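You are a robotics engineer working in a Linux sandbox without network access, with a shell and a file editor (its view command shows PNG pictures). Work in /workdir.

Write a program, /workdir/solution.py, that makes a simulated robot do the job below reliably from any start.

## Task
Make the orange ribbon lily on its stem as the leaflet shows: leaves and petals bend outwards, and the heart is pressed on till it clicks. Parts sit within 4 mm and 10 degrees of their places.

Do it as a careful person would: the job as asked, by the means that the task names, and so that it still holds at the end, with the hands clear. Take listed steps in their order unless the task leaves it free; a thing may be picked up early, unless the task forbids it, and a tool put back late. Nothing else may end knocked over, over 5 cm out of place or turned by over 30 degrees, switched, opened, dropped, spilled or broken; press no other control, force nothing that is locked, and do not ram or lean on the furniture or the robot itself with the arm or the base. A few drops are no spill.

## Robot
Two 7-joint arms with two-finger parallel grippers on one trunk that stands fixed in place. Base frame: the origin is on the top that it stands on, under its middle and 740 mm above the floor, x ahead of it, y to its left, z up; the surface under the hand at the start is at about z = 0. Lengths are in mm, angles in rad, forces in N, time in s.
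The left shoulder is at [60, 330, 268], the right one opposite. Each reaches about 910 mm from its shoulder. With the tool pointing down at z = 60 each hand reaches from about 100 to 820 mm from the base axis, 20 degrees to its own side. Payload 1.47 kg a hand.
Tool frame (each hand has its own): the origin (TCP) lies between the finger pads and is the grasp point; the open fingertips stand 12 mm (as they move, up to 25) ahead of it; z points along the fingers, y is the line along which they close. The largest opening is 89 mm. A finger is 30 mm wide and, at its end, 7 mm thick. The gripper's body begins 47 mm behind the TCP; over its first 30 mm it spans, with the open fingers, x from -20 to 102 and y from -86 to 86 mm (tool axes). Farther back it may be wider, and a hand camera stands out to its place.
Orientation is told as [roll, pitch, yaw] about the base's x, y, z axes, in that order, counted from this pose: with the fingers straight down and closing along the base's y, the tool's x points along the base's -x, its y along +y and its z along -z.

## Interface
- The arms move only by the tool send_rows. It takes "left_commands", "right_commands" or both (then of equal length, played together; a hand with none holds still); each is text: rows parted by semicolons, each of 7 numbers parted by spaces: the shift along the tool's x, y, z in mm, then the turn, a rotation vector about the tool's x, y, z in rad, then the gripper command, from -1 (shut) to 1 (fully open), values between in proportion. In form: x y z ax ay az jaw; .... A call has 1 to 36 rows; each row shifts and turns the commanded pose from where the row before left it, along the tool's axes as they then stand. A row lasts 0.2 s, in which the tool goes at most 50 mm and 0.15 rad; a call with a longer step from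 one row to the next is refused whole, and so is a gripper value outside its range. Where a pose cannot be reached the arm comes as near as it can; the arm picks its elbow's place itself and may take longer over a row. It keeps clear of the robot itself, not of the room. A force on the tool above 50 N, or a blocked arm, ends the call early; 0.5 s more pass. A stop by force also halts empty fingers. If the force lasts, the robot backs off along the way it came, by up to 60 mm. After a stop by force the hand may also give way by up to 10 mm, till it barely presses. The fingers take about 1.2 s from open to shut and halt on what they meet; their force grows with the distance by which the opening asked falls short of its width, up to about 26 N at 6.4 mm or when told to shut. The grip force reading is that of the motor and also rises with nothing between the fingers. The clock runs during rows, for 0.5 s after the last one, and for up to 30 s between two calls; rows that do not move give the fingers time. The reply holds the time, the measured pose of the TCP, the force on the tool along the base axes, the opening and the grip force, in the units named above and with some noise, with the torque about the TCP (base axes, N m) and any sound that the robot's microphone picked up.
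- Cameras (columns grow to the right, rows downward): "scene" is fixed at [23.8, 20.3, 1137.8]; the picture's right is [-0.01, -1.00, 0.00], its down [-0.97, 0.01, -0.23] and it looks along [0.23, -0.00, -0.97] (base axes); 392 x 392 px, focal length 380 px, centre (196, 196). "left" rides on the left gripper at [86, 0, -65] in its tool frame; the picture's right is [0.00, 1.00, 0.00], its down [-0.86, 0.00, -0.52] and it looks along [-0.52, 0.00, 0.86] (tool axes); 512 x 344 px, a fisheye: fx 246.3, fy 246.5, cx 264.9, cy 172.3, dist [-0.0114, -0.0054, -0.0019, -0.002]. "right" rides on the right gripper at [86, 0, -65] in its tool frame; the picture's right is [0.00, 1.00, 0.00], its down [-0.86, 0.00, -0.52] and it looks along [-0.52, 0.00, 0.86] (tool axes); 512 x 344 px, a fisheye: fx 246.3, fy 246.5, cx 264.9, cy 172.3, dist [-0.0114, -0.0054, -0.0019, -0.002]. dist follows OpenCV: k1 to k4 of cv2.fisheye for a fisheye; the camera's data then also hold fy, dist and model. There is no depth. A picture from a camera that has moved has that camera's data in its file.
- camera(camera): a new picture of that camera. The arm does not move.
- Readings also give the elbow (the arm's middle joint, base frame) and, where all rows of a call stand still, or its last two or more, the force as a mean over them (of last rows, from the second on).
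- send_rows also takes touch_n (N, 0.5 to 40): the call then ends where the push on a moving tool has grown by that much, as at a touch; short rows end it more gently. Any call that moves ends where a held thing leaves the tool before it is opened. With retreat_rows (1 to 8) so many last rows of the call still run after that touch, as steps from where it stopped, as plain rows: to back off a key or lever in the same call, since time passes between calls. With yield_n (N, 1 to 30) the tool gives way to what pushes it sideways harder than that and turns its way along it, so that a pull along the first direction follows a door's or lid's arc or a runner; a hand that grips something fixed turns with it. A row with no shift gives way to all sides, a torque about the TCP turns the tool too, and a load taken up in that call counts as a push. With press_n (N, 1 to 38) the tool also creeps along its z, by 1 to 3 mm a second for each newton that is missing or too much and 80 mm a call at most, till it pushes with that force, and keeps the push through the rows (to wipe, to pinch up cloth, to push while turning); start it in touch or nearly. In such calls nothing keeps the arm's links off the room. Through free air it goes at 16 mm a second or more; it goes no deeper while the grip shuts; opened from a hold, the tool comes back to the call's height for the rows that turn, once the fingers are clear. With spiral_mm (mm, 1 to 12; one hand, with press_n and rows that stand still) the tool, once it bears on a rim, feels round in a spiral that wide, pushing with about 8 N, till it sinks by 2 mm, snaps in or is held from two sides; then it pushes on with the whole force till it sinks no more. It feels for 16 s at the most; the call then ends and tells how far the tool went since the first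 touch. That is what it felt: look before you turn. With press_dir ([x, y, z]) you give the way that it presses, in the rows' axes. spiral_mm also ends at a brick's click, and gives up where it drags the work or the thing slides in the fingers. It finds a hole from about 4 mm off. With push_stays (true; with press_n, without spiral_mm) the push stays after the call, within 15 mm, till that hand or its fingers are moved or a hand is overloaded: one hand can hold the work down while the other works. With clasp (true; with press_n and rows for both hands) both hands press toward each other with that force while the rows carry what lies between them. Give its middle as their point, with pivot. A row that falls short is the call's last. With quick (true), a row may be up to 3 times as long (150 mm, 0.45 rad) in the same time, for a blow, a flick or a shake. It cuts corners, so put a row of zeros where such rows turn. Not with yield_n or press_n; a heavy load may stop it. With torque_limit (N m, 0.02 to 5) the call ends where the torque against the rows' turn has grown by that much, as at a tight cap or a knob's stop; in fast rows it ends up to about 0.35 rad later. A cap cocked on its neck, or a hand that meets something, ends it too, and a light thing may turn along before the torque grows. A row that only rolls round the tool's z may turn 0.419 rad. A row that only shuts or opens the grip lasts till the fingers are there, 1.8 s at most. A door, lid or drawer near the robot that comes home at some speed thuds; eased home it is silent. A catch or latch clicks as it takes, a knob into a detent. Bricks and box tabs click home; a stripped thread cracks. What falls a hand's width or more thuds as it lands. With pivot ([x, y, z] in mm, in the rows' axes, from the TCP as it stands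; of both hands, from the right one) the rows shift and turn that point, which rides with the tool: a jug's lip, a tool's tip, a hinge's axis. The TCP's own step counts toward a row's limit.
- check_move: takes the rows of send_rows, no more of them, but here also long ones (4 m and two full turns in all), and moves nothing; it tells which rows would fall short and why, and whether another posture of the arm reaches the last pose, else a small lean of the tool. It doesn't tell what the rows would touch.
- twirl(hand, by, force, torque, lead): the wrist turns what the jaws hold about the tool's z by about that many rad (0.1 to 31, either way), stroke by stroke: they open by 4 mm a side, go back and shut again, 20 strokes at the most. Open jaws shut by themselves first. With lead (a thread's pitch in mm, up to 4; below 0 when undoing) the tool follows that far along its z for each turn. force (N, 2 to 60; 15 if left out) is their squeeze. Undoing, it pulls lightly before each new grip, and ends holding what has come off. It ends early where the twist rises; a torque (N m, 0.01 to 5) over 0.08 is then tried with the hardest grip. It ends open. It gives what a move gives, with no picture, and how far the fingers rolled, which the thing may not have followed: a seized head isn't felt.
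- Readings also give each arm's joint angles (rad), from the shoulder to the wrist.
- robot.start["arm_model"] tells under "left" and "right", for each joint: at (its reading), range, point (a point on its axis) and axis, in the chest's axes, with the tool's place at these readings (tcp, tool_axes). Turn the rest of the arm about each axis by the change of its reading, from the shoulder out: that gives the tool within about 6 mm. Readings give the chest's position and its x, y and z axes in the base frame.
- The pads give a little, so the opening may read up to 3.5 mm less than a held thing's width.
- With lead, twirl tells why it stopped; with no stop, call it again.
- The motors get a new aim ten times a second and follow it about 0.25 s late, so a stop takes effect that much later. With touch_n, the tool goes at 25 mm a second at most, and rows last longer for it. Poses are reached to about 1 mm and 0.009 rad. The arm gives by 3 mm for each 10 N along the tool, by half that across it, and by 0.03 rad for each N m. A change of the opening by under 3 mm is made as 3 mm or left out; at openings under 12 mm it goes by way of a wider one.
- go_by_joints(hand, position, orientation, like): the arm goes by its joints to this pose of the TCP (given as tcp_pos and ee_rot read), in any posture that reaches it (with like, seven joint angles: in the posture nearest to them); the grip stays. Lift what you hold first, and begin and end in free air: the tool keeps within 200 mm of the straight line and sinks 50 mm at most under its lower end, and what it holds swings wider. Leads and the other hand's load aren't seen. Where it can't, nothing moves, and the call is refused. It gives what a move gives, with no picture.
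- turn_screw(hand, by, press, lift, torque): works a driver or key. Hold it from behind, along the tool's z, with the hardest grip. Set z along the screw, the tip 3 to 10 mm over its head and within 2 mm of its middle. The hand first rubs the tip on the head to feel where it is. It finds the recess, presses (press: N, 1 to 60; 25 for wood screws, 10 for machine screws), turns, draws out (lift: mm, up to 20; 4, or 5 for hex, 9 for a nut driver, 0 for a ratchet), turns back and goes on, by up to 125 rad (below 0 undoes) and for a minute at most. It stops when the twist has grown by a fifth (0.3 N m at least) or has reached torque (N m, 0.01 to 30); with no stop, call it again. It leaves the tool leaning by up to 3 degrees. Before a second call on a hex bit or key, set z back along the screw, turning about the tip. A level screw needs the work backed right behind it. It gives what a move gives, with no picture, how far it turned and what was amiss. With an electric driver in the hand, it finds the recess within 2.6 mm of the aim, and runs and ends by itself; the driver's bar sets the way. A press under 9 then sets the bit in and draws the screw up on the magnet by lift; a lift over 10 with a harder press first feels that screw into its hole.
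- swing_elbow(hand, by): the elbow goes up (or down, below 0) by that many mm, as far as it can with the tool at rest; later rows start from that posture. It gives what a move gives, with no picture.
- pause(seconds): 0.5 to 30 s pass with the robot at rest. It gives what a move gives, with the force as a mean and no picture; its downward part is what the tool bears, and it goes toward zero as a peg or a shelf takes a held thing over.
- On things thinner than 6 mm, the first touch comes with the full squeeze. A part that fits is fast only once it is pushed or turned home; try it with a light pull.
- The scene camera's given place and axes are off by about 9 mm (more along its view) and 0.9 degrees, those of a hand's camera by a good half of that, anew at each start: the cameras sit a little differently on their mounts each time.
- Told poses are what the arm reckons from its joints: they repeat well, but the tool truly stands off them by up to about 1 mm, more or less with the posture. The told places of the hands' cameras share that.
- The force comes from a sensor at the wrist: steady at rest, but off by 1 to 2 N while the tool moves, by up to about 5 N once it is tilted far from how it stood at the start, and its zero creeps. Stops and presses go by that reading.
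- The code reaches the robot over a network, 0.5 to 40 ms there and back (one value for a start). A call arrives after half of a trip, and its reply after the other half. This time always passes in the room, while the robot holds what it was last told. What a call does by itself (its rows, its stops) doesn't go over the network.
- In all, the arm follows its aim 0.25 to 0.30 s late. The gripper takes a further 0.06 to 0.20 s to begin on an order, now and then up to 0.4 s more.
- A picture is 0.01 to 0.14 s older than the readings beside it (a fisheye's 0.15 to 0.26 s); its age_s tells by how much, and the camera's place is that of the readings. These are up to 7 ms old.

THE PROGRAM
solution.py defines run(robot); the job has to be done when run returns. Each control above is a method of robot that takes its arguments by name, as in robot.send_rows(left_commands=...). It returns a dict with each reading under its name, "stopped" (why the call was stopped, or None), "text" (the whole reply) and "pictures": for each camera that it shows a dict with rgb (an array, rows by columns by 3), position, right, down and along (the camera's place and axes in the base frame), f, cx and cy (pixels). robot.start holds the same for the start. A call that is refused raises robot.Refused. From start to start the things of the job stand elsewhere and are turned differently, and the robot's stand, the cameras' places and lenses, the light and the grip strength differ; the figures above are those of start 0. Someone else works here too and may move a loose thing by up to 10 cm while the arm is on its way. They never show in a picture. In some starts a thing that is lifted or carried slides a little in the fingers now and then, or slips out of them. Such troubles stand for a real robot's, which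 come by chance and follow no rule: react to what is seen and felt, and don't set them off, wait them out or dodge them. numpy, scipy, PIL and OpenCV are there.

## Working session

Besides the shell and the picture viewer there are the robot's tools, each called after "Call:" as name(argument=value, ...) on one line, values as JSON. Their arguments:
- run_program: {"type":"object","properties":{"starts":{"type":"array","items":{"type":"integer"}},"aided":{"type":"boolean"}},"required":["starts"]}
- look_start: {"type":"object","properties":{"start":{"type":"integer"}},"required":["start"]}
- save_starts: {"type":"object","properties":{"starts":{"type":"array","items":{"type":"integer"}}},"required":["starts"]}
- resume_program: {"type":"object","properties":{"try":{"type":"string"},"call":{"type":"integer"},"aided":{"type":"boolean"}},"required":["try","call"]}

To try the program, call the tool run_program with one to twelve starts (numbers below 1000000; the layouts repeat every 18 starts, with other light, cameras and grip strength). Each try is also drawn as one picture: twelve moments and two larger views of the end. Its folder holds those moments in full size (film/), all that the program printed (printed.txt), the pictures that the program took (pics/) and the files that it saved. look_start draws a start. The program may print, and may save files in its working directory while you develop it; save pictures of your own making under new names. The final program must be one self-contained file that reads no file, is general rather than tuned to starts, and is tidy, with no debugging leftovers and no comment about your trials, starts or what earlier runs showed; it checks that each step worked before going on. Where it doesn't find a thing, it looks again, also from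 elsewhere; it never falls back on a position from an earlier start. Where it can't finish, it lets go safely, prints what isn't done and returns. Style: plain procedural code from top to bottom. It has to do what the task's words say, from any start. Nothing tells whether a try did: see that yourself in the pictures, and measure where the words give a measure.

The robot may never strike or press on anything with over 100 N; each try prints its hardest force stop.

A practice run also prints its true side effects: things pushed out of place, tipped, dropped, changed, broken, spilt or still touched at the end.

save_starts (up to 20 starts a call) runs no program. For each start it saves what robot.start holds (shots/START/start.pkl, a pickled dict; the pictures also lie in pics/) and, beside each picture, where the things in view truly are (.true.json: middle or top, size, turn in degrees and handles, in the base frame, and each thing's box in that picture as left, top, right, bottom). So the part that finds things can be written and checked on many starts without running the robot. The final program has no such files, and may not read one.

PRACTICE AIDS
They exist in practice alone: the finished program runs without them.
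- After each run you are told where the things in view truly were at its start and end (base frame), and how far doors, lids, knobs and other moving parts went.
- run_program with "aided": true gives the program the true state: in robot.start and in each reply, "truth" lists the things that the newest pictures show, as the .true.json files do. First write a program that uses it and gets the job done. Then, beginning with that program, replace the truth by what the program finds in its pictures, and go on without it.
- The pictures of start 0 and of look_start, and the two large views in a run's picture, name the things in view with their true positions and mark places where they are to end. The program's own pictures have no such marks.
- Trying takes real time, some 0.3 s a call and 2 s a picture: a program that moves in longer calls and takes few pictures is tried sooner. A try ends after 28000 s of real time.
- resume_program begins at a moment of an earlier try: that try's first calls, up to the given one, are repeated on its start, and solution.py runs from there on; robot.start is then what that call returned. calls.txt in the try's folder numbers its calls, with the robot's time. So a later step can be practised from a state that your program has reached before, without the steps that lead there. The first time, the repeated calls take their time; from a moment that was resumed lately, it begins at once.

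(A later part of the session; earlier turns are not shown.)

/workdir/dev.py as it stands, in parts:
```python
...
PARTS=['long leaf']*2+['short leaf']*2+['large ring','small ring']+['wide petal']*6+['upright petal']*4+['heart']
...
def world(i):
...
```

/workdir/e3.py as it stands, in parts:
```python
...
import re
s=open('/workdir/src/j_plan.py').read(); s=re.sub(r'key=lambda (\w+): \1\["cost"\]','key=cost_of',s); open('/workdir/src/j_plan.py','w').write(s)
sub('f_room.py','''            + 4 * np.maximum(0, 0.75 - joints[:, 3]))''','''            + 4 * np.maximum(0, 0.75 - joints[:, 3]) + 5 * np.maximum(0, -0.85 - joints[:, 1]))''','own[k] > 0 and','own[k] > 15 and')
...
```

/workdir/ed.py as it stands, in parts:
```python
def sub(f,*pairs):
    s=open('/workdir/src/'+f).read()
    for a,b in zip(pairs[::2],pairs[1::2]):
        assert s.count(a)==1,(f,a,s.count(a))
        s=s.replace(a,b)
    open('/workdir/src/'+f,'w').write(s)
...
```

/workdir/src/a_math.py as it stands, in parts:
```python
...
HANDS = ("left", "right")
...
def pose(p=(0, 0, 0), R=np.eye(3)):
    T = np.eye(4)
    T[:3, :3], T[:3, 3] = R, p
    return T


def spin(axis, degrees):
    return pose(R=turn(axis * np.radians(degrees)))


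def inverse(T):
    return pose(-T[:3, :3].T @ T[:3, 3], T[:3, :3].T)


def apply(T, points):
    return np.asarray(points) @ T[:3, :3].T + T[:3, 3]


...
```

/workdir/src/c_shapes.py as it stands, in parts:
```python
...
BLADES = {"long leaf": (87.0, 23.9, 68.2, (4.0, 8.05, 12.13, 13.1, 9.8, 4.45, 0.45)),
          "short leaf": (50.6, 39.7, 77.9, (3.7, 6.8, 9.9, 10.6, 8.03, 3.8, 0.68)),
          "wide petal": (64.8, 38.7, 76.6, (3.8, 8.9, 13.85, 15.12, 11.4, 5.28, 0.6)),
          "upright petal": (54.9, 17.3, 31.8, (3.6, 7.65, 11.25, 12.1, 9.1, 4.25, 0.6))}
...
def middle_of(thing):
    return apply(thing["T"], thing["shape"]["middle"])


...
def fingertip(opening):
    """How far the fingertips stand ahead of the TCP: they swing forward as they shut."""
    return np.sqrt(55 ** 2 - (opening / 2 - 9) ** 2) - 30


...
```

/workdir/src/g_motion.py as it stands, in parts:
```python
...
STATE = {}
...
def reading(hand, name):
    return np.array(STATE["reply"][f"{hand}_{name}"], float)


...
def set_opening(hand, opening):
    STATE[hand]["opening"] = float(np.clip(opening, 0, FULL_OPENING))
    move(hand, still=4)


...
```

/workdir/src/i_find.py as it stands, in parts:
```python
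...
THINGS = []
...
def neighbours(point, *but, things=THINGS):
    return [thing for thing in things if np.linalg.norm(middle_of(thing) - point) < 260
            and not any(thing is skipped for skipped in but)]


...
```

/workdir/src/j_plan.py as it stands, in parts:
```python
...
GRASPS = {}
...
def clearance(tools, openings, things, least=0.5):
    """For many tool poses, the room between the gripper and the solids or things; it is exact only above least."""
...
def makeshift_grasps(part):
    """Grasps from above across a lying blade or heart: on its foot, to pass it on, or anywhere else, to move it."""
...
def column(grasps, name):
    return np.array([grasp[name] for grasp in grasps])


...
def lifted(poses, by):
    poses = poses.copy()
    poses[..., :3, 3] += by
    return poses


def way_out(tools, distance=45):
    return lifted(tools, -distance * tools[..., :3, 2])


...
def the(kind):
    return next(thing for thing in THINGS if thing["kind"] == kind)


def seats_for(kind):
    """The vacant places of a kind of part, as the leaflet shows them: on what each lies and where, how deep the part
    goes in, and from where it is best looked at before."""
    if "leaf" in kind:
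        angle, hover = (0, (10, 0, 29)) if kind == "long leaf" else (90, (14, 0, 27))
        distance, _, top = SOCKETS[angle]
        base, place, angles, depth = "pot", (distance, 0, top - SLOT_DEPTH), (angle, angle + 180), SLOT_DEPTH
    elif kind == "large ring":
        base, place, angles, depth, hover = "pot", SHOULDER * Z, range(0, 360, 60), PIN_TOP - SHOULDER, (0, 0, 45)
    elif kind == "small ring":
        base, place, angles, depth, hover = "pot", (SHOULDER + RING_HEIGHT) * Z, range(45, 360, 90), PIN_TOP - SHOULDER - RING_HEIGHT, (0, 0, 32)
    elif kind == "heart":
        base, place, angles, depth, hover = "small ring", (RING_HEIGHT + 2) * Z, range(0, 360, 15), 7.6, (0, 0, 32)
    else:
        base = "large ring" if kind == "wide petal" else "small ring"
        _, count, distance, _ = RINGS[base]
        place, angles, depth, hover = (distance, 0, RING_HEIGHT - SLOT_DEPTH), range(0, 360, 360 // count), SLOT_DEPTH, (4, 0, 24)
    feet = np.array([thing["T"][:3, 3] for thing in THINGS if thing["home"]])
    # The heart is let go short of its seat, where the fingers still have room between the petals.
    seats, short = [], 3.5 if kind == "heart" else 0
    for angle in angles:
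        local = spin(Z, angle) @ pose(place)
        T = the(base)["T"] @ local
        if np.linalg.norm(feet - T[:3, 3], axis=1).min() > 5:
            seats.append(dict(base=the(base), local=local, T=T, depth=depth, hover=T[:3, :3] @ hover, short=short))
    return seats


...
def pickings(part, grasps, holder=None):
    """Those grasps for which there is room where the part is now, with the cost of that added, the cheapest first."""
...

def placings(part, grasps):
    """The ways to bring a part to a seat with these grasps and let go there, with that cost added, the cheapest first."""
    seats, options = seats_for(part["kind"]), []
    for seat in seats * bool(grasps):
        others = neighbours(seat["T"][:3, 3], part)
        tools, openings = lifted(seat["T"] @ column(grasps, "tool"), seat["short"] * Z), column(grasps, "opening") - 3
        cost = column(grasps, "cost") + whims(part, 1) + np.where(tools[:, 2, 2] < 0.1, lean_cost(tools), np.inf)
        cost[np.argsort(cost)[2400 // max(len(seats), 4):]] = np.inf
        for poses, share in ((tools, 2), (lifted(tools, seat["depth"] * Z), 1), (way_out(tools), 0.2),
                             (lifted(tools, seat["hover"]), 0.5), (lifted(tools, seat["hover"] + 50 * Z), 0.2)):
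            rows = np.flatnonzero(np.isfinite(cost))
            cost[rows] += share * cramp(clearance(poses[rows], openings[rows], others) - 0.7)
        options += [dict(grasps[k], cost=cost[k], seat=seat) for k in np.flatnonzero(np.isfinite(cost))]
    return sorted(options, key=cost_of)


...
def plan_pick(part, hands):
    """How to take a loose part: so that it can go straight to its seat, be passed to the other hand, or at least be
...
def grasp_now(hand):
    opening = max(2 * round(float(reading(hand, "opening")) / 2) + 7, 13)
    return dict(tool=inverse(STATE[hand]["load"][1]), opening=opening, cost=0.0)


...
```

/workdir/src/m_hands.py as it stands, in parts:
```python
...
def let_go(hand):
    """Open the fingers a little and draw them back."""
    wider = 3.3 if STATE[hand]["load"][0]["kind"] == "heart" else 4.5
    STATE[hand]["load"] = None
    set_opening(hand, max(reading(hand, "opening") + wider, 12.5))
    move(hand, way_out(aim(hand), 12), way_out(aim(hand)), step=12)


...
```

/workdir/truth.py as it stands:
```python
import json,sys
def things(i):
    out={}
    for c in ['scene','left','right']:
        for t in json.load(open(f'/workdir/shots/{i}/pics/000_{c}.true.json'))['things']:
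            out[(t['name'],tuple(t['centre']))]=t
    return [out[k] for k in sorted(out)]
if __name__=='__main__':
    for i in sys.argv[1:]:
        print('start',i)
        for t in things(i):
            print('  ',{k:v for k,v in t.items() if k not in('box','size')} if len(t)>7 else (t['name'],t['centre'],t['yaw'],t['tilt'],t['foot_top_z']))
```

View /workdir/start0/pics/000_scene.png

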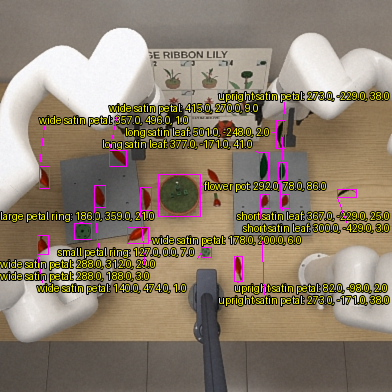

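```bash
cd /workdir; sleep 240; cat o1 o2; ls v | head -80; cat lg.sh; cat sv.py; cat st.py
```

```text
{'long leaf': 904, 'short leaf': 1050, 'large ring': 2160, 'small ring': 2160, 'wide petal': 970, 'upright petal': 1020, 'heart': 360} 4.303158521652222
0 102 lon:Hr7/10/w5/m[360,-120,150]/3 lon^:r5/2/0 sho:Hr8/0/w5/m[440,-60,220]/3 sho^:r5/3/0 lar^:l5/23/24 sma^:l4/1/0 wid:l4/4/48 wid:l7/1/36 wid:l4/8/36 wid:Hl13/0/w26/m[440,-60,220]/4 wid:NONE@[288.188.4.] wid^:l4/15/12 upr:Hr9/10/w7/m[280,-120,150]/2 upr:Hr10/10/w7/m[440,-60,220]/2 upr^:r6/27/24 upr^:r7/3/0 hea:NONE@[284.-33.10.]
1 86 lon:Hr7/10/w6/m[440,60,300]/3 lon^:r4/1/0 sho:Hr7/0/w5/m[440,180,150]/4 sho^:r4/3/0 lar^:l3/12/12 sma^:l5/7/12 wid:l4/3/48 wid:r4/4/48 wid:l4/33/12 wid:l5/3/36 wid:l7/8/36 wid^:l4/37/36 upr:Hr7/0/w6/m[440,60,300]/2 upr:Hr10/0/w5/m[440,180,150]/2 upr^:r5/2/0 upr^:r5/3/0 hea:NONE@[536.-310.10.]
9 88 lon:Hr7/10/w3/m[440,-120,150]/2 lon^:r5/26/24 sho:Hr8/0/w5/m[200,-60,150]/3 sho^:r5/4/0 lar:l2/7/24 sma^:l6/21/24 wid:l3/8/36 wid:l3/9/36 wid:l5/4/48 wid:Hl10/10/w5/m[200,-60,150]/4 wid^:l4/3/0 wid^:l4/3/0 upr:Hl9/10/w7/m[200,-60,150]/3 upr:Hr7/0/w6/m[280,-120,150]/2 upr^:r6/9/12 upr^:r6/3/0 hea:NONE@[176.-73.10.]
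10 89 lon:Hr7/10/w4/m[200,0,300]/3 lon^:r6/26/24 sho:Hr10/25/w9/m[200,-180,150]/3 sho^:r4/3/0 lar^:l3/0/0 sma^:l4/3/0 wid:r4/8/36 wid:r10/16/60 wid:l5/4/48 wid:Hl10/8/w31/m[200,0,300]/3 wid:l6/8/36 wid^:l4/1/0 upr:Hr8/0/w6/m[200,0,300]/2 upr:Hr7/0/w3/m[200,0,300]/3 upr^:r6/15/12 upr^:r6/3/0 hea:NONE@[150.-160.10.]
a.png
all0.png
all1.png
b.png
c.png
s0_left.png
s0_right.png
s0_scene.png
s1.png
# lg.sh run start [from to]
f=runs/$(printf %03d $1)_start$2/log.txt
grep -v -e 'heap' -e 'no way' -e REFUSED -e 'no path' -e '^ *\[' -e '^ \[' $f | awk -v a=${3:-0} -v b=${4:-99999} '$1>=a && $1<=b' | sed -e 's/  */ /g' -e 's/np.float64//g' -e 's/np.True_/T/g' -e 's/np.False_/F/g' | cut -c1-${5:-230}
from dev import *
def load(f):
    views,things,standing,centre=pickle.load(open(f,'rb'))
    if not SHAPES: build_shapes()
    for v in views:
        v['rgb']=v['rgb'].astype(np.float32); v['paint']=paints(v['rgb'])
        rows,columns=np.indices(v['rgb'].shape[:2]); col=(v['paint'][...,RED]>.5)|(v['paint'][...,GREEN]>.9)
        v['open']=inside_picture(v,np.dstack([columns,rows]))&(col|~silhouette(v,v['cover'],2))
    for t in things+standing: t['shape']=SHAPES[t['kind']]
    return views,things,standing,centre
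def draw2(view,things,size,scale,centre,standing=(),gamma=.7):
    c=project(view,np.array(centre,float))
    M=np.array([[1/scale,0,c[0]-size],[0,1/scale,c[1]-size]])
    im=cv2.warpAffine(255*(view['rgb']/255)**gamma,M,(int(2*size*scale),)*2,flags=cv2.INTER_CUBIC|cv2.WARP_INVERSE_MAP).clip(0,255).astype(np.uint8)[:,:,::-1].copy()
    for t in things:
        cover=np.concatenate([view['cover'],triangles_of([(s['shape'],s['T']) for s in list(things)+list(standing) if s is not t])])
        pts,n,pa,_=outline(t["shape"],t["T"],view,cover,[],2.5)
        if not len(pts): continue
        px=project(view,apply(t['T'],pts)); o,tr=find_edges(view,px-EDGE_BIAS*n*(pa>0)[:,None],n,pa,1.5); ok=(np.abs(o)<.8)&(tr>.1)
        for u,k in zip((px-c+size)*scale,ok): cv2.circle(im,tuple(np.round(u*8).astype(int)),6,(255,255,0) if k else (255,0,255),-1,cv2.LINE_AA,3)
    return im
def find(spec):
    r,n=spec.split(':'); a,b=r.split('/')
    return sorted(glob.glob(f'/workdir/runs/{int(a):03d}_start{b}/shots/{int(n.rstrip("mr")):05d}_{n[-1] if n[-1] in "mr" else ""}*.pkl'))[0]
if __name__=='__main__':
    size=float(sys.argv[1]); px=int(sys.argv[2]); rows=[]
    for spec in sys.argv[3:]:
        views,things,standing,centre=load(find(spec)); centre=middle_of(things[0]) if centre is None else centre
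        ims=[cv2.resize(draw2(v,things,size,px/2/size,centre,standing),(px,px)) for v in views[:3]]
        rows+=ims+[ims[0]*0]*(3-len(ims))
    sheet(rows,'v/a.png',3 if px>300 else 6)
import sys,glob,re,numpy as np
np.set_printoptions(precision=2,suppress=True,linewidth=200)
from collections import defaultdict
R=defaultdict(list); S=defaultdict(list)
for f in sorted(g for r in sys.argv[1:] for g in glob.glob(f'runs/{int(r):03d}_start*/log.txt')):
    feels=[]
    for l in open(f):
        w=l.split()
        if len(w)<3: continue
        if w[2]=='PART': kind=' '.join(w[3:5]) if w[3]!='heart' else 'heart'
        if w[2]=='holding': 
            if feels: R[kind].append((f,n,feels,False))
            feels=[]
        if w[2]=='feel': n=w[0]; feels.append([np.array(x.split()[-6:],float) for x in l.split('|')])
        if w[2]=='sits':
            if feels: R[kind].append((f,n,feels,True)); feels=[]
            S[kind].append([float(x) for x in re.findall(r'-?\d+\.\d*',l.split(')')[-1])])
for k,v in R.items():
    print(k,'feels',[len(x[2]) if x[3] else -len(x[2]) for x in v])
    e=np.array([x[2][-1][-1] for x in v if x[3]]); print('   end mean',e.mean(0),'sd',e.std(0)); s=np.array(S[k]); print('   sits mean',s.mean(0),'sd',s.std(0),'max',abs(s).max(0))
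```

```bash
cd /workdir; pkill -f t.py; cat > t10.py <<'E'
from dev import *
V=world(1)
for p in sorted(THINGS[3:],key=lambda p:PARTS.index(p['kind'])):
    if p['kind']=='heart': heart=p; break
    p['T']=seats_for(p['kind'])[0]['T']@(spin(Y,float(sys.argv[1])) if p['kind'] in BLADES else pose()); p['home']=True
G=GRASPS['heart']; res=[]
for seat in seats_for('heart')[:6]:
    others=neighbours(seat['T'][:3,3],heart)
    tools=lifted(seat['T']@column(G,'tool'),seat['short']*Z); op=column(G,'opening')-3
    c=[clearance(T,op,others,-9) for T in (tools,lifted(tools,7.6*Z),way_out(tools),lifted(tools,seat['hover']))]
    for k in np.argsort(-np.min(c,0))[:8]:
        tip=apply(G[k]['tool'],fingertip(G[k]['width'])*Z)
        print(np.round(np.degrees(np.arctan2(seat['local'][1,0],seat['local'][0,0]))),np.array(c)[:,k],'w',round(G[k]['width'],1),op[k],'cost',round(G[k]['cost'],1),'tip',tip,'z',G[k]['tool'][:3,2])
E
OMP_NUM_THREADS=1 python t10.py 2
```

```text
0.0 [ 0.66  3.93 25.9  16.49] w 23.4 28.0 cost 0.5 tip [11.27 -0.   35.23] z [ 0.41 -0.   -0.91]
0.0 [ 0.66  3.93 25.9  16.49] w 23.4 28.0 cost 0.5 tip [11.27  0.   35.23] z [ 0.41  0.   -0.91]
0.0 [ 0.66  3.93 25.9  16.49] w 23.4 28.0 cost 0.5 tip [-11.27   0.    35.23] z [-0.41  0.   -0.91]
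0.0 [ 0.66  3.93 25.9  16.49] w 23.4 28.0 cost 0.5 tip [-11.27   0.    35.23] z [-0.41  0.   -0.91]
0.0 [ 0.6   3.88 14.2  15.92] w 23.4 28.0 cost 0.5 tip [ 9.59 -0.   39.67] z [ 0.74 -0.   -0.67]
0.0 [ 0.6   3.88 14.2  15.92] w 23.4 28.0 cost 0.5 tip [ 9.59  0.   39.67] z [ 0.74  0.   -0.67]
0.0 [ 0.59  3.71 14.21 15.92] w 23.4 28.0 cost 0.5 tip [-9.59  0.   39.67] z [-0.74  0.   -0.67]
0.0 [ 0.59  3.71 14.21 15.92] w 23.4 28.0 cost 0.5 tip [-9.59  0.   39.67] z [-0.74  0.   -0.67]
15.0 [ 0.52  3.65 14.91 16.13] w 23.4 28.0 cost 0.5 tip [-10.66   0.    37.54] z [-0.59  0.   -0.81]
15.0 [ 0.52  3.65 14.91 16.13] w 23.4 28.0 cost 0.5 tip [-10.66   0.    37.54] z [-0.59  0.   -0.81]
15.0 [ 0.51  3.66 14.4  16.4 ] w 23.4 28.0 cost 0.5 tip [10.66  0.   37.54] z [ 0.59  0.   -0.81]
15.0 [ 0.51  3.66 14.4  16.4 ] w 23.4 28.0 cost 0.5 tip [10.66 -0.   37.54] z [ 0.59 -0.   -0.81]
15.0 [ 0.41  3.68  8.52 16.11] w 23.4 28.0 cost 0.5 tip [-9.59  0.   39.67] z [-0.74  0.   -0.67]
15.0 [ 0.41  3.68  8.52 16.11] w 23.4 28.0 cost 0.5 tip [-9.59  0.   39.67] z [-0.74  0.   -0.67]
15.0 [ 0.41  3.76  7.57 16.35] w 23.4 28.0 cost 0.5 tip [ 9.59 -0.   39.67] z [ 0.74 -0.   -0.67]
15.0 [ 0.41  3.76  7.57 16.35] w 23.4 28.0 cost 0.5 tip [ 9.59  0.   39.67] z [ 0.74  0.   -0.67]
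30.0 [ 0.75  3.38  8.8  18.12] w 23.4 28.0 cost 0.5 tip [-9.59  0.   39.67] z [-0.74  0.   -0.67]
30.0 [ 0.75  3.38  8.8  18.12] w 23.4 28.0 cost 0.5 tip [-9.59  0.   39.67] z [-0.74  0.   -0.67]
30.0 [ 0.68  3.49  7.64 18.12] w 23.4 28.0 cost 0.5 tip [ 9.59  0.   39.67] z [ 0.74  0.   -0.67]
30.0 [ 0.68  3.49  7.64 18.12] w 23.4 28.0 cost 0.5 tip [ 9.59 -0.   39.67] z [ 0.74 -0.   -0.67]
30.0 [ 0.54  3.46 14.09 17.79] w 23.4 28.0 cost 0.5 tip [-10.66   0.    37.54] z [-0.59  0.   -0.81]
30.0 [ 0.54  3.46 14.09 17.79] w 23.4 28.0 cost 0.5 tip [-10.66   0.    37.54] z [-0.59  0.   -0.81]
30.0 [ 0.54  3.45 12.88 17.79] w 23.4 28.0 cost 0.5 tip [10.66 -0.   37.54] z [ 0.59 -0.   -0.81]
30.0 [ 0.54  3.45 12.88 17.79] w 23.4 28.0 cost 0.5 tip [10.66  0.   37.54] z [ 0.59  0.   -0.81]
45.0 [ 0.53  4.66 14.21 20.91] w 23.4 28.0 cost 0.5 tip [10.66 -0.   37.54] z [ 0.59 -0.   -0.81]
45.0 [ 0.53  4.66 14.21 20.91] w 23.4 28.0 cost 0.5 tip [10.66  0.   37.54] z [ 0.59  0.   -0.81]
45.0 [ 0.53  4.65 13.73 20.91] w 23.4 28.0 cost 0.5 tip [-10.66   0.    37.54] z [-0.59  0.   -0.81]
45.0 [ 0.53  4.65 13.73 20.91] w 23.4 28.0 cost 0.5 tip [-10.66   0.    37.54] z [-0.59  0.   -0.81]
45.0 [ 0.37  4.73 11.62 21.38] w 23.4 28.0 cost 0.5 tip [-9.59  0.   39.67] z [-0.74  0.   -0.67]
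45.0 [ 0.37  4.73 11.62 21.38] w 23.4 28.0 cost 0.5 tip [-9.59  0.   39.67] z [-0.74  0.   -0.67]
45.0 [ 0.37  4.73 12.07 21.38] w 23.4 28.0 cost 0.5 tip [ 9.59 -0.   39.67] z [ 0.74 -0.   -0.67]
45.0 [ 0.37  4.73 12.07 21.38] w 23.4 28.0 cost 0.5 tip [ 9.59  0.   39.67] z [ 0.74  0.   -0.67]
60.0 [ 0.75  3.36  8.26 18.12] w 23.4 28.0 cost 0.5 tip [ 9.59 -0.   39.67] z [ 0.74 -0.   -0.67]
60.0 [ 0.75  3.36  8.26 18.12] w 23.4 28.0 cost 0.5 tip [ 9.59  0.   39.67] z [ 0.74  0.   -0.67]
60.0 [ 0.54  3.73 12.96 18.01] w 23.4 28.0 cost 0.5 tip [-10.66   0.    37.54] z [-0.59  0.   -0.81]
60.0 [ 0.54  3.73 12.96 18.01] w 23.4 28.0 cost 0.5 tip [-10.66   0.    37.54] z [-0.59  0.   -0.81]
60.0 [ 0.53  3.73 13.26 17.79] w 23.4 28.0 cost 0.5 tip [10.66 -0.   37.54] z [ 0.59 -0.   -0.81]
60.0 [ 0.53  3.73 13.26 17.79] w 23.4 28.0 cost 0.5 tip [10.66  0.   37.54] z [ 0.59  0.   -0.81]
60.0 [ 0.25  3.36  7.3  18.28] w 23.4 28.0 cost 0.5 tip [-9.59  0.   39.67] z [-0.74  0.   -0.67]
60.0 [ 0.25  3.36  7.3  18.28] w 23.4 28.0 cost 0.5 tip [-9.59  0.   39.67] z [-0.74  0.   -0.67]
75.0 [ 0.52  3.78 14.9  16.13] w 23.4 28.0 cost 0.5 tip [-10.66   0.    37.54] z [-0.59  0.   -0.81]
75.0 [ 0.52  3.78 14.9  16.13] w 23.4 28.0 cost 0.5 tip [-10.66   0.    37.54] z [-0.59  0.   -0.81]
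75.0 [ 0.52  3.79 14.54 16.13] w 23.4 28.0 cost 0.5 tip [10.66 -0.   37.54] z [ 0.59 -0.   -0.81]
75.0 [ 0.52  3.79 14.54 16.13] w 23.4 28.0 cost 0.5 tip [10.66  0.   37.54] z [ 0.59  0.   -0.81]
75.0 [ 0.41  3.67  7.83 16.11] w 23.4 28.0 cost 0.5 tip [ 9.59  0.   39.67] z [ 0.74  0.   -0.67]
75.0 [ 0.41  3.67  7.83 16.11] w 23.4 28.0 cost 0.5 tip [ 9.59 -0.   39.67] z [ 0.74 -0.   -0.67]
75.0 [ 0.41  3.53  8.25 16.11] w 23.4 28.0 cost 0.5 tip [-9.59  0.   39.67] z [-0.74  0.   -0.67]
75.0 [ 0.41  3.53  8.25 16.11] w 23.4 28.0 cost 0.5 tip [-9.59  0.   39.67] z [-0.74  0.   -0.67]
```

```bash
cd /workdir; python st.py 13 14 15 2>&1 | tail -24; for s in 8 5 0 3; do sh lg.sh 15 $s | awk '/PART heart/{f=1} f' | grep -e plan -e gripped -e 'take over' -e feel -e sits -e holding | cut -c1-200; done
```

```text
long leaf feels [1, 1, 1, 2, 1, 1, 1, 2, 1, 1, 1, 1, 1, 1, 1, 1, 1, 1, 1, 1, 1]
   end mean [-0.1   0.07  0.89  0.79 -0.03  3.48] sd [0.55 0.29 0.32 0.5  0.72 0.93]
   sits mean [-0.45  0.01  0.35 -0.01  1.75 -0.16] sd [0.49 0.23 0.47 0.32 1.32 1.23] max [1.19 0.44 1.1  0.76 4.19 2.8 ]
short leaf feels [1, 1, 1, 1, 1, 1, 1, 1, 1, 1, 1, 1, 1, 1, 1, 1, 2, 1, 1, 1]
   end mean [ 0.1  -0.03  1.24  0.49 -0.4   3.81] sd [0.21 0.22 0.57 0.83 0.85 0.94]
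   sits mean [-0.34 -0.13  1.05 -0.32  3.57  0.01] sd [0.29 0.28 0.51 0.51 1.   0.38] max [1.04 0.53 1.74 1.27 5.05 0.9 ]
large ring feels [1, 1, 1, 1, 1, 1, -9, 1, 2, 2, 1, -9, 1, 2, 1, 1, 1, 1, 1, 1]
   end mean [-0.02 -0.09  0.09  0.23  0.4   3.54] sd [0.19 0.24 0.4  0.68 0.83 0.94]
   sits mean [-0.09 -0.15 -0.2  -0.2   0.1  -0.18] sd [0.18 0.31 0.58 0.24 0.3  0.57] max [0.43 1.18 1.1  0.8  0.85 1.38]
small ring feels [1, 1, 1, 1, 1, 1, 1, 1, 1, 2, 1, 3, 1, 1, 2, 1, 1]
   end mean [-0.02 -0.01 -0.04  0.03  0.36  3.88] sd [0.34 0.44 0.63 0.93 0.8  1.09]
   sits mean [ 0.03  0.13 -0.08 -0.05  0.06  0.13] sd [0.24 0.3  0.55 0.51 0.58 0.65] max [0.53 0.76 1.68 1.43 1.8  1.99]
wide petal feels [2, 1, 2, 1, 1, 1, 1, 1, 1, 1, 1, 1, 1, 1, 1, 1, 2, 1, 1, 1, 1, 1, 1, 1, 1, 1, 1, 1]
   end mean [0.37 0.04 0.5  0.73 0.17 3.52] sd [0.43 0.33 0.45 0.71 0.66 0.73]
   sits mean [-0.02  0.08  1.16  0.13  2.98 -0.04] sd [0.27 0.52 0.45 0.86 0.67 0.78] max [0.74 1.46 2.05 2.64 4.26 1.69]
upright petal feels [1, 1, 1, 1, 1, 1, 1, 1, 1, 1, 1, 1, 1, 1, 1, 1, 1, 1, 1]
   end mean [ 0.07 -0.05  0.58  0.29 -0.09  3.89] sd [0.37 0.33 0.3  0.75 0.63 0.76]
   sits mean [-0.    0.04  0.13 -0.09  1.54 -0.06] sd [0.41 0.3  0.54 0.6  1.6  0.92] max [1.23 0.65 1.39 1.57 3.9  2.54]
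heart feels [1, 1, 1, 1, 1]
   end mean [ 0.12 -0.02 -0.12 -0.02  0.02 -0.02] sd [0.2  0.29 0.56 0.24 0.23 0.38]
   sits mean [-0.2  -0.04  1.59 -0.65  0.46 -0.53] sd [0.25 0.58 0.82 1.16 0.66 1.55] max [0.76 1.29 2.87 3.71 1.52 2.68]
 337 475 plan ('right', True, (4.3), (24.6), array([-0.06, -0.04, -1. ]))
 347 482 gripped [ 0.06 0.03 -0.05] 23.2 24.6 23.8
 348 484 holding right 23.2 3.0
 373 508 feel 0 0 0 8 0.1 0.1 7.0 0.1 -0.0 -0.1|0.2 -0.1 2.9 -0.3 -0.1 0.8|0.5 -0.2 0.7 -1.4 0.1 1.6|0.5 -0.1 0.3 -0.2 0.0 -0.0
 431 547 sits True [-0.24 -1.29 0.72] [-3.71 1.51 0.49]
 279 373 plan ('right', True, (4.9), (24.6), array([ 0.09, 0.11, -0.99]))
 291 382 gripped [-0.36 -0.12 0.32] 22.4 24.6 28.3
 292 384 holding right 22.4 2.2
 327 424 holding right 22.4 2.1
 364 458 feel 0 0 0 10 -0.3 -0.1 7.4 0.0 -0.3 -0.0|-0.1 0.2 -1.2 0.1 -0.1 -0.3
 422 497 sits False [0. 0. 0.] [0. 0. 0.]
 441 512 sits True [-0.42 0.65 2.3 ] [ 0.11 -0.49 0.46]
 295 381 plan ('right', True, (6.0), (24.6), array([ 0.5 , 0.07, -0.86]))
 306 389 gripped [-0.23 0.15 0.47] 23.1 24.6 25.7
 307 392 holding right 23.1 1.6
 335 420 feel 0 0 0 9 -0.1 -0.2 7.7 0.0 -0.1 -0.0|0.1 -0.4 0.3 0.2 -0.3 0.1
 393 460 sits False [0.11 0.74 1.5 ] [-0. 0.1 2.68]
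 407 475 sits True [-0.27 -0.16 2.87] [-0.52 0.21 -2.5 ]
 417 509 plan ('left', True, (2.0), (24.6), array([ 0.21, -0. , -0.98]))
 427 517 gripped [-0.29 -0.06 0.22] 22.4 24.6 25.8
 428 520 holding left 22.4 1.1
 471 574 holding left 22.4 0.8
 506 607 feel 0 0 0 8 -0.1 -0.2 7.1 -0.1 -0.0 -0.1|0.1 0.4 -0.1 0.2 0.4 -0.5
 596 667 sits False [-0.76 -0.27 1.61] [-0.22 1.52 -0.9 ]
 609 678 sits True [-0.19 -0.33 1.37] [-0.26 0.88 -2.25]
 290 372 plan ('right', True, (4.5), (24.6), array([-0.03, 0.13, -0.99]))
 301 379 gripped [0.27 0.17 0.21] 23.1 24.6 27.9
 302 381 holding right 23.1 2.5
 327 405 feel 0 0 0 8 -0.1 0.2 7.5 -0.1 -0.3 0.2|-0.0 -0.2 0.1 -0.4 0.1 0.6
 385 449 sits False [-0.02 -0.12 1.63] [-1.33 0.39 -1.94]
 401 464 sits True [0.01 0.44 2.31] [ 0.09 0.03 -0.8 ]
```

```bash
cd /workdir; cat > e.py <<'E'
from ed import *
sub('src/j_plan.py','''def placings(part, grasps):''','''def parted(kind, width):
    """The opening that lets go of a part; the heart leaves the fingers little room between the petals."""
    return np.maximum(width + (3.3 if kind == "heart" else 4.5), 12.5)


def placings(part, grasps):''',
'''        tools, openings = lifted(seat["T"] @ column(grasps, "tool"), seat["short"] * Z), column(grasps, "opening") - 3
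''','''        tools = lifted(seat["T"] @ column(grasps, "tool"), seat["short"] * Z)
        openings = 2 * np.round(parted(part["kind"], column(grasps, "width")) / 2 - 0.2)
''','''    opening = max(2 * round(float(reading(hand, "opening")) / 2) + 7, 13)
    return dict(tool=inverse(STATE[hand]["load"][1]), opening=opening, cost=0.0)''','''    width = float(reading(hand, "opening"))
    return dict(tool=inverse(STATE[hand]["load"][1]), width=width, opening=max(2 * round(width / 2) + 7, 13), cost=0.0)''',
'3.5 if kind == "heart" else 0','4 if kind == "heart" else 0')
sub('src/m_hands.py','''    wider = 3.3 if STATE[hand]["load"][0]["kind"] == "heart" else 4.5
    STATE[hand]["load"] = None
    set_opening(hand, max(reading(hand, "opening") + wider, 12.5))''','''    opening = parted(STATE[hand]["load"][0]["kind"], reading(hand, "opening"))
    STATE[hand]["load"] = None
    set_opening(hand, opening)''')
E
cat ed.py; python e.py; sed -i "s/op=column(G,'opening')-3/op=2*np.round(parted('heart',column(G,'width'))\/2-.2)/; s/\[:8\]/[:24:4]/; s/\[:6\]/[:4]/" t10.py; OMP_NUM_THREADS=1 python t10.py 1.5
```

```text
def sub(f,*pairs):
    s=open('/workdir/src/'+f).read()
    for a,b in zip(pairs[::2],pairs[1::2]):
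        assert s.count(a)==1,(f,a,s.count(a))
        s=s.replace(a,b)
    open('/workdir/src/'+f,'w').write(s)
def between(f,a,b,new):
    s=open('/workdir/src/'+f).read(); i=s.index(a); j=s.index(b,i) if b else len(s)
    open('/workdir/src/'+f,'w').write(s[:i]+new+s[j:])Traceback (most recent call last):
  File "/workdir/e.py", line 2, in <module>
    sub('src/j_plan.py','''def placings(part, grasps):''','''def parted(kind, width):
    ~~~^^^^^^^^^^^^^^^^^^^^^^^^^^^^^^^^^^^^^^^^^^^^^^^^^^^^^^^^^^^^^^^^^^^^^^^^^^^^^^
        """The opening that lets go of a part; the heart leaves the fingers little room between the petals."""
        ^^^^^^^^^^^^^^^^^^^^^^^^^^^^^^^^^^^^^^^^^^^^^^^^^^^^^^^^^^^^^^^^^^^^^^^^^^^^^^^^^^^^^^^^^^^^^^^^^^^^^^
    ...<9 lines>...
        return dict(tool=inverse(STATE[hand]["load"][1]), width=width, opening=max(2 * round(width / 2) + 7, 13), cost=0.0)''',
        ^^^^^^^^^^^^^^^^^^^^^^^^^^^^^^^^^^^^^^^^^^^^^^^^^^^^^^^^^^^^^^^^^^^^^^^^^^^^^^^^^^^^^^^^^^^^^^^^^^^^^^^^^^^^^^^^^^^^^^^
    '3.5 if kind == "heart" else 0','4 if kind == "heart" else 0')
    ^^^^^^^^^^^^^^^^^^^^^^^^^^^^^^^^^^^^^^^^^^^^^^^^^^^^^^^^^^^^^^
  File "/workdir/ed.py", line 2, in sub
    s=open('/workdir/src/'+f).read()
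      ~~~~^^^^^^^^^^^^^^^^^^^
FileNotFoundError: [Errno 2] No such file or directory: '/workdir/src/src/j_plan.py'
Traceback (most recent call last):
  File "/workdir/t10.py", line 9, in <module>
    tools=lifted(seat['T']@column(G,'tool'),seat['short']*Z); op=2*np.round(parted('heart',column(G,'width'))/2-.2)
                                                                            ^^^^^^
NameError: name 'parted' is not defined. Did you mean: 'rated'?
```

```bash
cd /workdir; sed -i "s#sub('src/#sub('#" e.py; python e.py;  OMP_NUM_THREADS=1 python t10.py 1.5
```

```text
0.0 [ 1.32  4.57 25.4  16.96] w 23.4 26.0 cost 0.5 tip [11.27 -0.   35.23] z [ 0.41 -0.   -0.91]
0.0 [ 1.26  4.37 13.6  16.4 ] w 23.4 26.0 cost 0.5 tip [-9.59  0.   39.67] z [-0.74  0.   -0.67]
0.0 [ 1.14  4.42 18.72 16.56] w 23.4 26.0 cost 0.5 tip [10.66 -0.   37.54] z [ 0.59 -0.   -0.81]
0.0 [ 0.48  4.4  28.3  17.57] w 23.4 26.0 cost 0.5 tip [11.38  0.   32.85] z [ 0.21  0.   -0.98]
0.0 [ 0.32  4.11 11.94 16.42] w 23.4 26.0 cost 0.5 tip [ 8.1   0.   41.53] z [ 0.87  0.   -0.5 ]
0.0 [ 0.05  3.17 28.05 17.66] w 23.4 26.0 cost 0.5 tip [-11.    0.   30.5] z [-0.  0. -1.]
15.0 [ 1.16  4.31 14.2  16.87] w 23.4 26.0 cost 0.5 tip [-10.66   0.    37.54] z [-0.59  0.   -0.81]
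15.0 [ 1.06  4.2   7.39 16.83] w 23.4 26.0 cost 0.5 tip [-9.59  0.   39.67] z [-0.74  0.   -0.67]
15.0 [0.   0.   0.   0.12] w 23.4 26.0 cost 0.3 tip [ 5.24 -0.   25.91] z [ 0.99 -0.   -0.1 ]
15.0 [ 0.    0.   23.15 13.34] w 23.4 26.0 cost 0.3 tip [-0.   0.  25.5] z [-0.  0. -1.]
15.0 [ 0.    0.   14.37 12.47] w 23.4 26.0 cost 0.4 tip [-1.22  0.   30.76] z [-0.41  0.   -0.91]
15.0 [ 0.    3.43 21.94 17.08] w 23.4 26.0 cost 0.5 tip [-11.27   0.    35.23] z [-0.41  0.   -0.91]
30.0 [ 1.1   4.13  8.1  18.43] w 23.4 26.0 cost 0.5 tip [-9.59  0.   39.67] z [-0.74  0.   -0.67]
30.0 [ 0.67  4.15 13.06 18.12] w 23.4 26.0 cost 0.5 tip [10.66  0.   37.54] z [ 0.59  0.   -0.81]
30.0 [ 0.    0.   18.25  6.66] w 23.4 26.0 cost 0.5 tip [10.14 -0.   28.28] z [-0.21  0.   -0.98]
30.0 [ 0.    0.   24.15 11.32] w 23.4 26.0 cost 0.5 tip [11.  -0.  30.5] z [-0.  0. -1.]
30.0 [ 0.    0.   20.68 14.2 ] w 23.4 26.0 cost 0.3 tip [ 8.09 -0.   29.09] z [ 0.21 -0.   -0.98]
30.0 [ 0.    0.   15.41  7.82] w 23.4 26.0 cost 0.3 tip [ 5.6  -0.   26.18] z [-0.21  0.   -0.98]
45.0 [ 0.75  4.83 14.19 21.02] w 23.4 26.0 cost 0.5 tip [10.66 -0.   37.54] z [ 0.59 -0.   -0.81]
45.0 [ 0.41  5.23 12.2  21.48] w 23.4 26.0 cost 0.5 tip [-9.59  0.   39.67] z [-0.74  0.   -0.67]
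45.0 [ 0.    0.   13.46 10.79] w 23.4 26.0 cost 0.4 tip [ 1.76 -0.   31.07] z [ 0.59 -0.   -0.81]
45.0 [ 0.    0.   10.63  5.13] w 23.4 26.0 cost 0.3 tip [-2.14  0.   24.53] z [ 0.59 -0.   -0.81]
45.0 [ 0.    0.    9.38 15.83] w 23.4 26.0 cost 0.3 tip [ 8.7  -0.   36.56] z [ 0.87 -0.   -0.5 ]
45.0 [0.   0.   9.41 5.34] w 23.4 26.0 cost 0.3 tip [-0.23  0.   24.28] z [ 0.74 -0.   -0.67]
```

```bash
cd /workdir; ls runs/015_start8; cat x9.py; for s in 8 3; do sh lg.sh 15 $s | awk '/PART heart/{f=1} f' | awk '/sits True/{g=1} g' | cut -c1-170 | head -50; done
```

```text
calls.txt
cp
film
film.png
log.txt
pics
printed.txt
shots
solution.py
swings.pkl
LIMIT.update(fail=4,time=1700)
LIMIT['skip']=('long leaf','short leaf','wide petal','upright petal')
_ph=press_home
def press_home(hand,part,seat):
    checkpoint(f"ph{STATE['robot'].n:05d}"); note('PRESS',hand)
    _ph(hand,part,seat)
    base=aim(hand); top=seat['T'][:3,3]
    for roll in (0,30,60):
        R=spin(Z,roll)@pose(R=base[:3,:3]); out=[]
        set_opening(hand,32)
        if not reachable(hand,pose(top+70*Z)@R): continue
        move(hand,pose(top+70*Z)@R)
        for h in ((39,37,35,33,31,28,24,20) if roll==0 else (37,34,28)):
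            move(hand,pose(top+(h+fingertip(22))*Z)@R,step=10)
            STATE[hand]['opening']=0; move(hand,still=7); out.append((h,round(apply(tool_now(hand),fingertip(float(reading(hand,'opening')))*Z)[2]-top[2],1).item(),float(reading(hand,'opening')),force(hand).round(1).tolist())); set_opening(hand,32)
        note('PROBE',roll,out)
        move(hand,pose(top+90*Z)@R)
 431 547 sits True [-0.24 -1.29 0.72] [-3.71 1.51 0.49]
 401 464 sits True [0.01 0.44 2.31] [ 0.09 0.03 -0.8 ]
```

```bash
cd /workdir; grep -n -e 'kind == "heart"' -e 'BUD =' -e 'floor' runs/015_start8/solution.py | cut -c1-220; awk '/^def press_home/{f=1} /^def install/{f=0} f' runs/015_start8/solution.py | head -40; for s in 8 3; do sh lg.sh 15 $s 0 9999 900| awk '/PRESS/{f=1} f' | grep -v -e measure | head -14; done
```

```text
155:BUD = ((5.6, 19.0), (9.1, 24.0), (11.3, 29.5), (12.3, 35.0), (11.4, 38.0), (9.3, 40.2))
1423:    elif kind == "heart":
2117:    rest, floor = force(hand), 0.5 if part["kind"] == "heart" else -2.5
2127:            if push[2] > 2.5 or height < floor or not STATE[hand]["load"]:
def press_home(hand, part, seat):
    """Press the heart on with the shut fingertips till it clicks."""
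    seat["local"] = seat["local"] @ pose(-PROUD * Z)
    seat["T"] = seat["base"]["T"] @ seat["local"]
    tools = np.array([pose(apply(seat["T"], (40 + fingertip(0)) * Z)) @ spin(Z, yaw) @ pose(R=DOWN) for yaw in range(0, 360, 15)])
    cost = cramp(clearance(tools, 0, neighbours(seat["T"][:3, 3], part)))
    plan = handiest([dict(tool=tools[k], cost=cost[k]) for k in np.argsort(cost)], [hand], dict(T=pose()))
    if not plan or not go(hand, shifted(plan["tool"], 45 * Z), (plan["tool"],)):
        return
    set_opening(hand, 0)
    move(hand, shifted(plan["tool"], 12 * Z), step=10)
    rest = force(hand)
    for _ in range(30):
        move(hand, shifted(aim(hand), -Z))
        if DEBUG: note('   press', (tool_now(hand) - plan['tool'])[:3, 3], force(hand) - rest, [l for l in STATE['reply']['text'].split('\n') if 'ound' in l or 'lick' in l])
        if (force(hand) - rest)[2] > 35:
            break
    move(hand, shifted(plan["tool"], 45 * Z), step=10)


def press_home(hand,part,seat):
    checkpoint(f"ph{STATE['robot'].n:05d}"); note('PRESS',hand)
    _ph(hand,part,seat)
    base=aim(hand); top=seat['T'][:3,3]
    for roll in (0,30,60):
        R=spin(Z,roll)@pose(R=base[:3,:3]); out=[]
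        set_opening(hand,32)
        if not reachable(hand,pose(top+70*Z)@R): continue
        move(hand,pose(top+70*Z)@R)
        for h in ((39,37,35,33,31,28,24,20) if roll==0 else (37,34,28)):
            move(hand,pose(top+(h+fingertip(22))*Z)@R,step=10)
            STATE[hand]['opening']=0; move(hand,still=7); out.append((h,round(apply(tool_now(hand),fingertip(float(reading(hand,'opening')))*Z)[2]-top[2],1).item(),float(reading(hand,'opening')),force(hand).round(1).tolist())); set_opening(hand,32)
        note('PROBE',roll,out)
        move(hand,pose(top+90*Z)@R)
 375 510 PRESS right
 395 523 SOUND ['heard: snap']
 402 529 PROBE 0 [(39, 60.3, 0.0, [-0.8, 4.6, -1.0]), (37, 58.2, 0.0, [-0.7, 4.6, -1.1]), (35, 56.2, 0.0, [-0.8, 4.4, -0.9]), (33, 54.7, 0.0, [-0.8, 4.9, 0.2]), (31, 54.5, 0.0, [-0.8, 4.9, 1.6]), (28, 53.2, 0.0, [-0.5, 5.1, 3.6]), (24, 45.1, 22.8, [0.9, 5.6, -1.0]), (20, 41.1, 22.8, [0.9, 5.4, -1.0])]
 415 537 PROBE 30 [(37, 58.4, 0.0, [1.2, 3.9, -1.8]), (34, 55.2, 0.0, [1.3, 4.0, -1.8]), (28, 53.0, 0.0, [1.0, 4.6, 3.2])]
 428 545 PROBE 60 [(37, 58.0, 0.0, [3.4, 3.1, -2.2]), (34, 55.1, 0.0, [3.4, 3.2, -2.2]), (28, 53.1, 0.0, [3.1, 3.5, 3.1])]
 431 547 sits True [-0.24 -1.29 0.72] [-3.71 1.51 0.49]
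 329 407 PRESS right
 356 427 PROBE 0 [(39, 56.4, 0.0, [-0.4, -0.1, -0.0]), (37, 54.1, 0.0, [-0.2, -0.6, 0.1]), (35, 53.0, 0.0, [0.4, -0.4, 1.9]), (33, 53.1, 0.0, [-0.1, -0.0, 1.3]), (31, 49.3, 15.1, [-0.0, -0.5, 1.9]), (28, 45.5, 21.6, [-0.7, 0.4, 1.0]), (24, 41.3, 22.9, [-0.5, 0.1, 0.3]), (20, 37.2, 22.9, [-0.4, 0.2, 0.0])]
 369 438 PROBE 30 [(37, 53.8, 0.0, [-0.3, 0.1, -0.3]), (34, 52.3, 0.0, [-0.3, 0.2, 1.8]), (28, 45.8, 21.2, [-0.5, -0.1, 1.3])]
 382 447 PROBE 60 [(37, 54.5, 0.0, [-0.4, -0.0, -0.0]), (34, 52.3, 0.0, [0.1, 0.5, 1.6]), (28, 45.6, 21.2, [-0.9, 0.2, 1.8])]
 385 449 sits False [-0.02 -0.12 1.63] [-1.33 0.39 -1.94]
 401 464 sits True [0.01 0.44 2.31] [ 0.09 0.03 -0.8 ]
```

```bash
cd /workdir; cat t2.py; cat > t11.py <<'E'
from dev import *
V=world(0)
p=min(THINGS[3:],key=lambda p:np.linalg.norm(middle_of(p)[:2]-(288,188)))
print(p['T'], the('pot')['T'])
print('before leaves', (lambda pl: pl and (pl['hand'],'seat' in pl,pl['cost'],pl['width']))(plan_pick(p,HANDS)))
print(len(pickings(p,GRASPS['wide petal'])), len(makeshift_grasps(p)), len(pickings(p,makeshift_grasps(p))))
for q in sorted(THINGS[3:],key=lambda p:PARTS.index(p['kind'])):
    if q['kind']=='wide petal': break
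    q['T']=seats_for(q['kind'])[0]['T']; q['home']=True
print(len(pickings(p,GRASPS['wide petal'])), len(makeshift_grasps(p)), len(pickings(p,makeshift_grasps(p))))
im=np.full((700,700,3),255,np.uint8); f=lambda P:np.round(np.c_[350-(P[:,1]-170)*2.5,350-(P[:,0]-290)*2.5]).astype(np.int32)
for t in THINGS:
    for tri in apply(t['T'],t['shape']['V'])[t['shape']['F']]: cv2.polylines(im,[f(tri)],True,(0,0,255) if t is p else (90,90,90))
cv2.imwrite('v/a.png',im)
E
OMP_NUM_THREADS=1 python t11.py
```

```text
from dev import *
i=int(sys.argv[1]); V=world(i); c=np.array(eval(sys.argv[2]))
p=min(THINGS,key=lambda t:np.linalg.norm(middle_of(t)[:2]-c))
print(p['kind'],p['T'],apply(p['T'],p['shape']['V']).min(0))
pr=pickings(p,GRASPS[p['kind']]); mk=makeshift_grasps(p); pm=pickings(p,mk)
print(len(pr),len(mk),len(pm),[round(g['cost']) for g in pr[:5]],[round(g['cost']) for g in pm[:5]])
tools=p['T']@column(mk,'tool'); r=clearance(tools,column(mk,'opening'),neighbours(middle_of(p),p),-5); print(np.sort(r)[::-1][:10])
for n in SOLIDS: print(n,solid_distance(middle_of(p),[n]).round(),end='; ')
vs=best_views(V,middle_of(p),4); sheet([draw(v,[p],70,2.5) for v in vs],'v/a.png',4)
[[ -0.82   0.16  -0.56 323.98]
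 [  0.34  -0.64  -0.68 196.9 ]
 [ -0.46  -0.75   0.47   3.11]
 [  0.     0.     0.     1.  ]] [[ -0.19  -0.98   0.   291.9 ]
 [  0.98  -0.19   0.    78.08]
 [ -0.     0.     1.    -0.04]
 [  0.     0.     0.     1.  ]]
before leaves None
0 1594 6
0 1594 0
```

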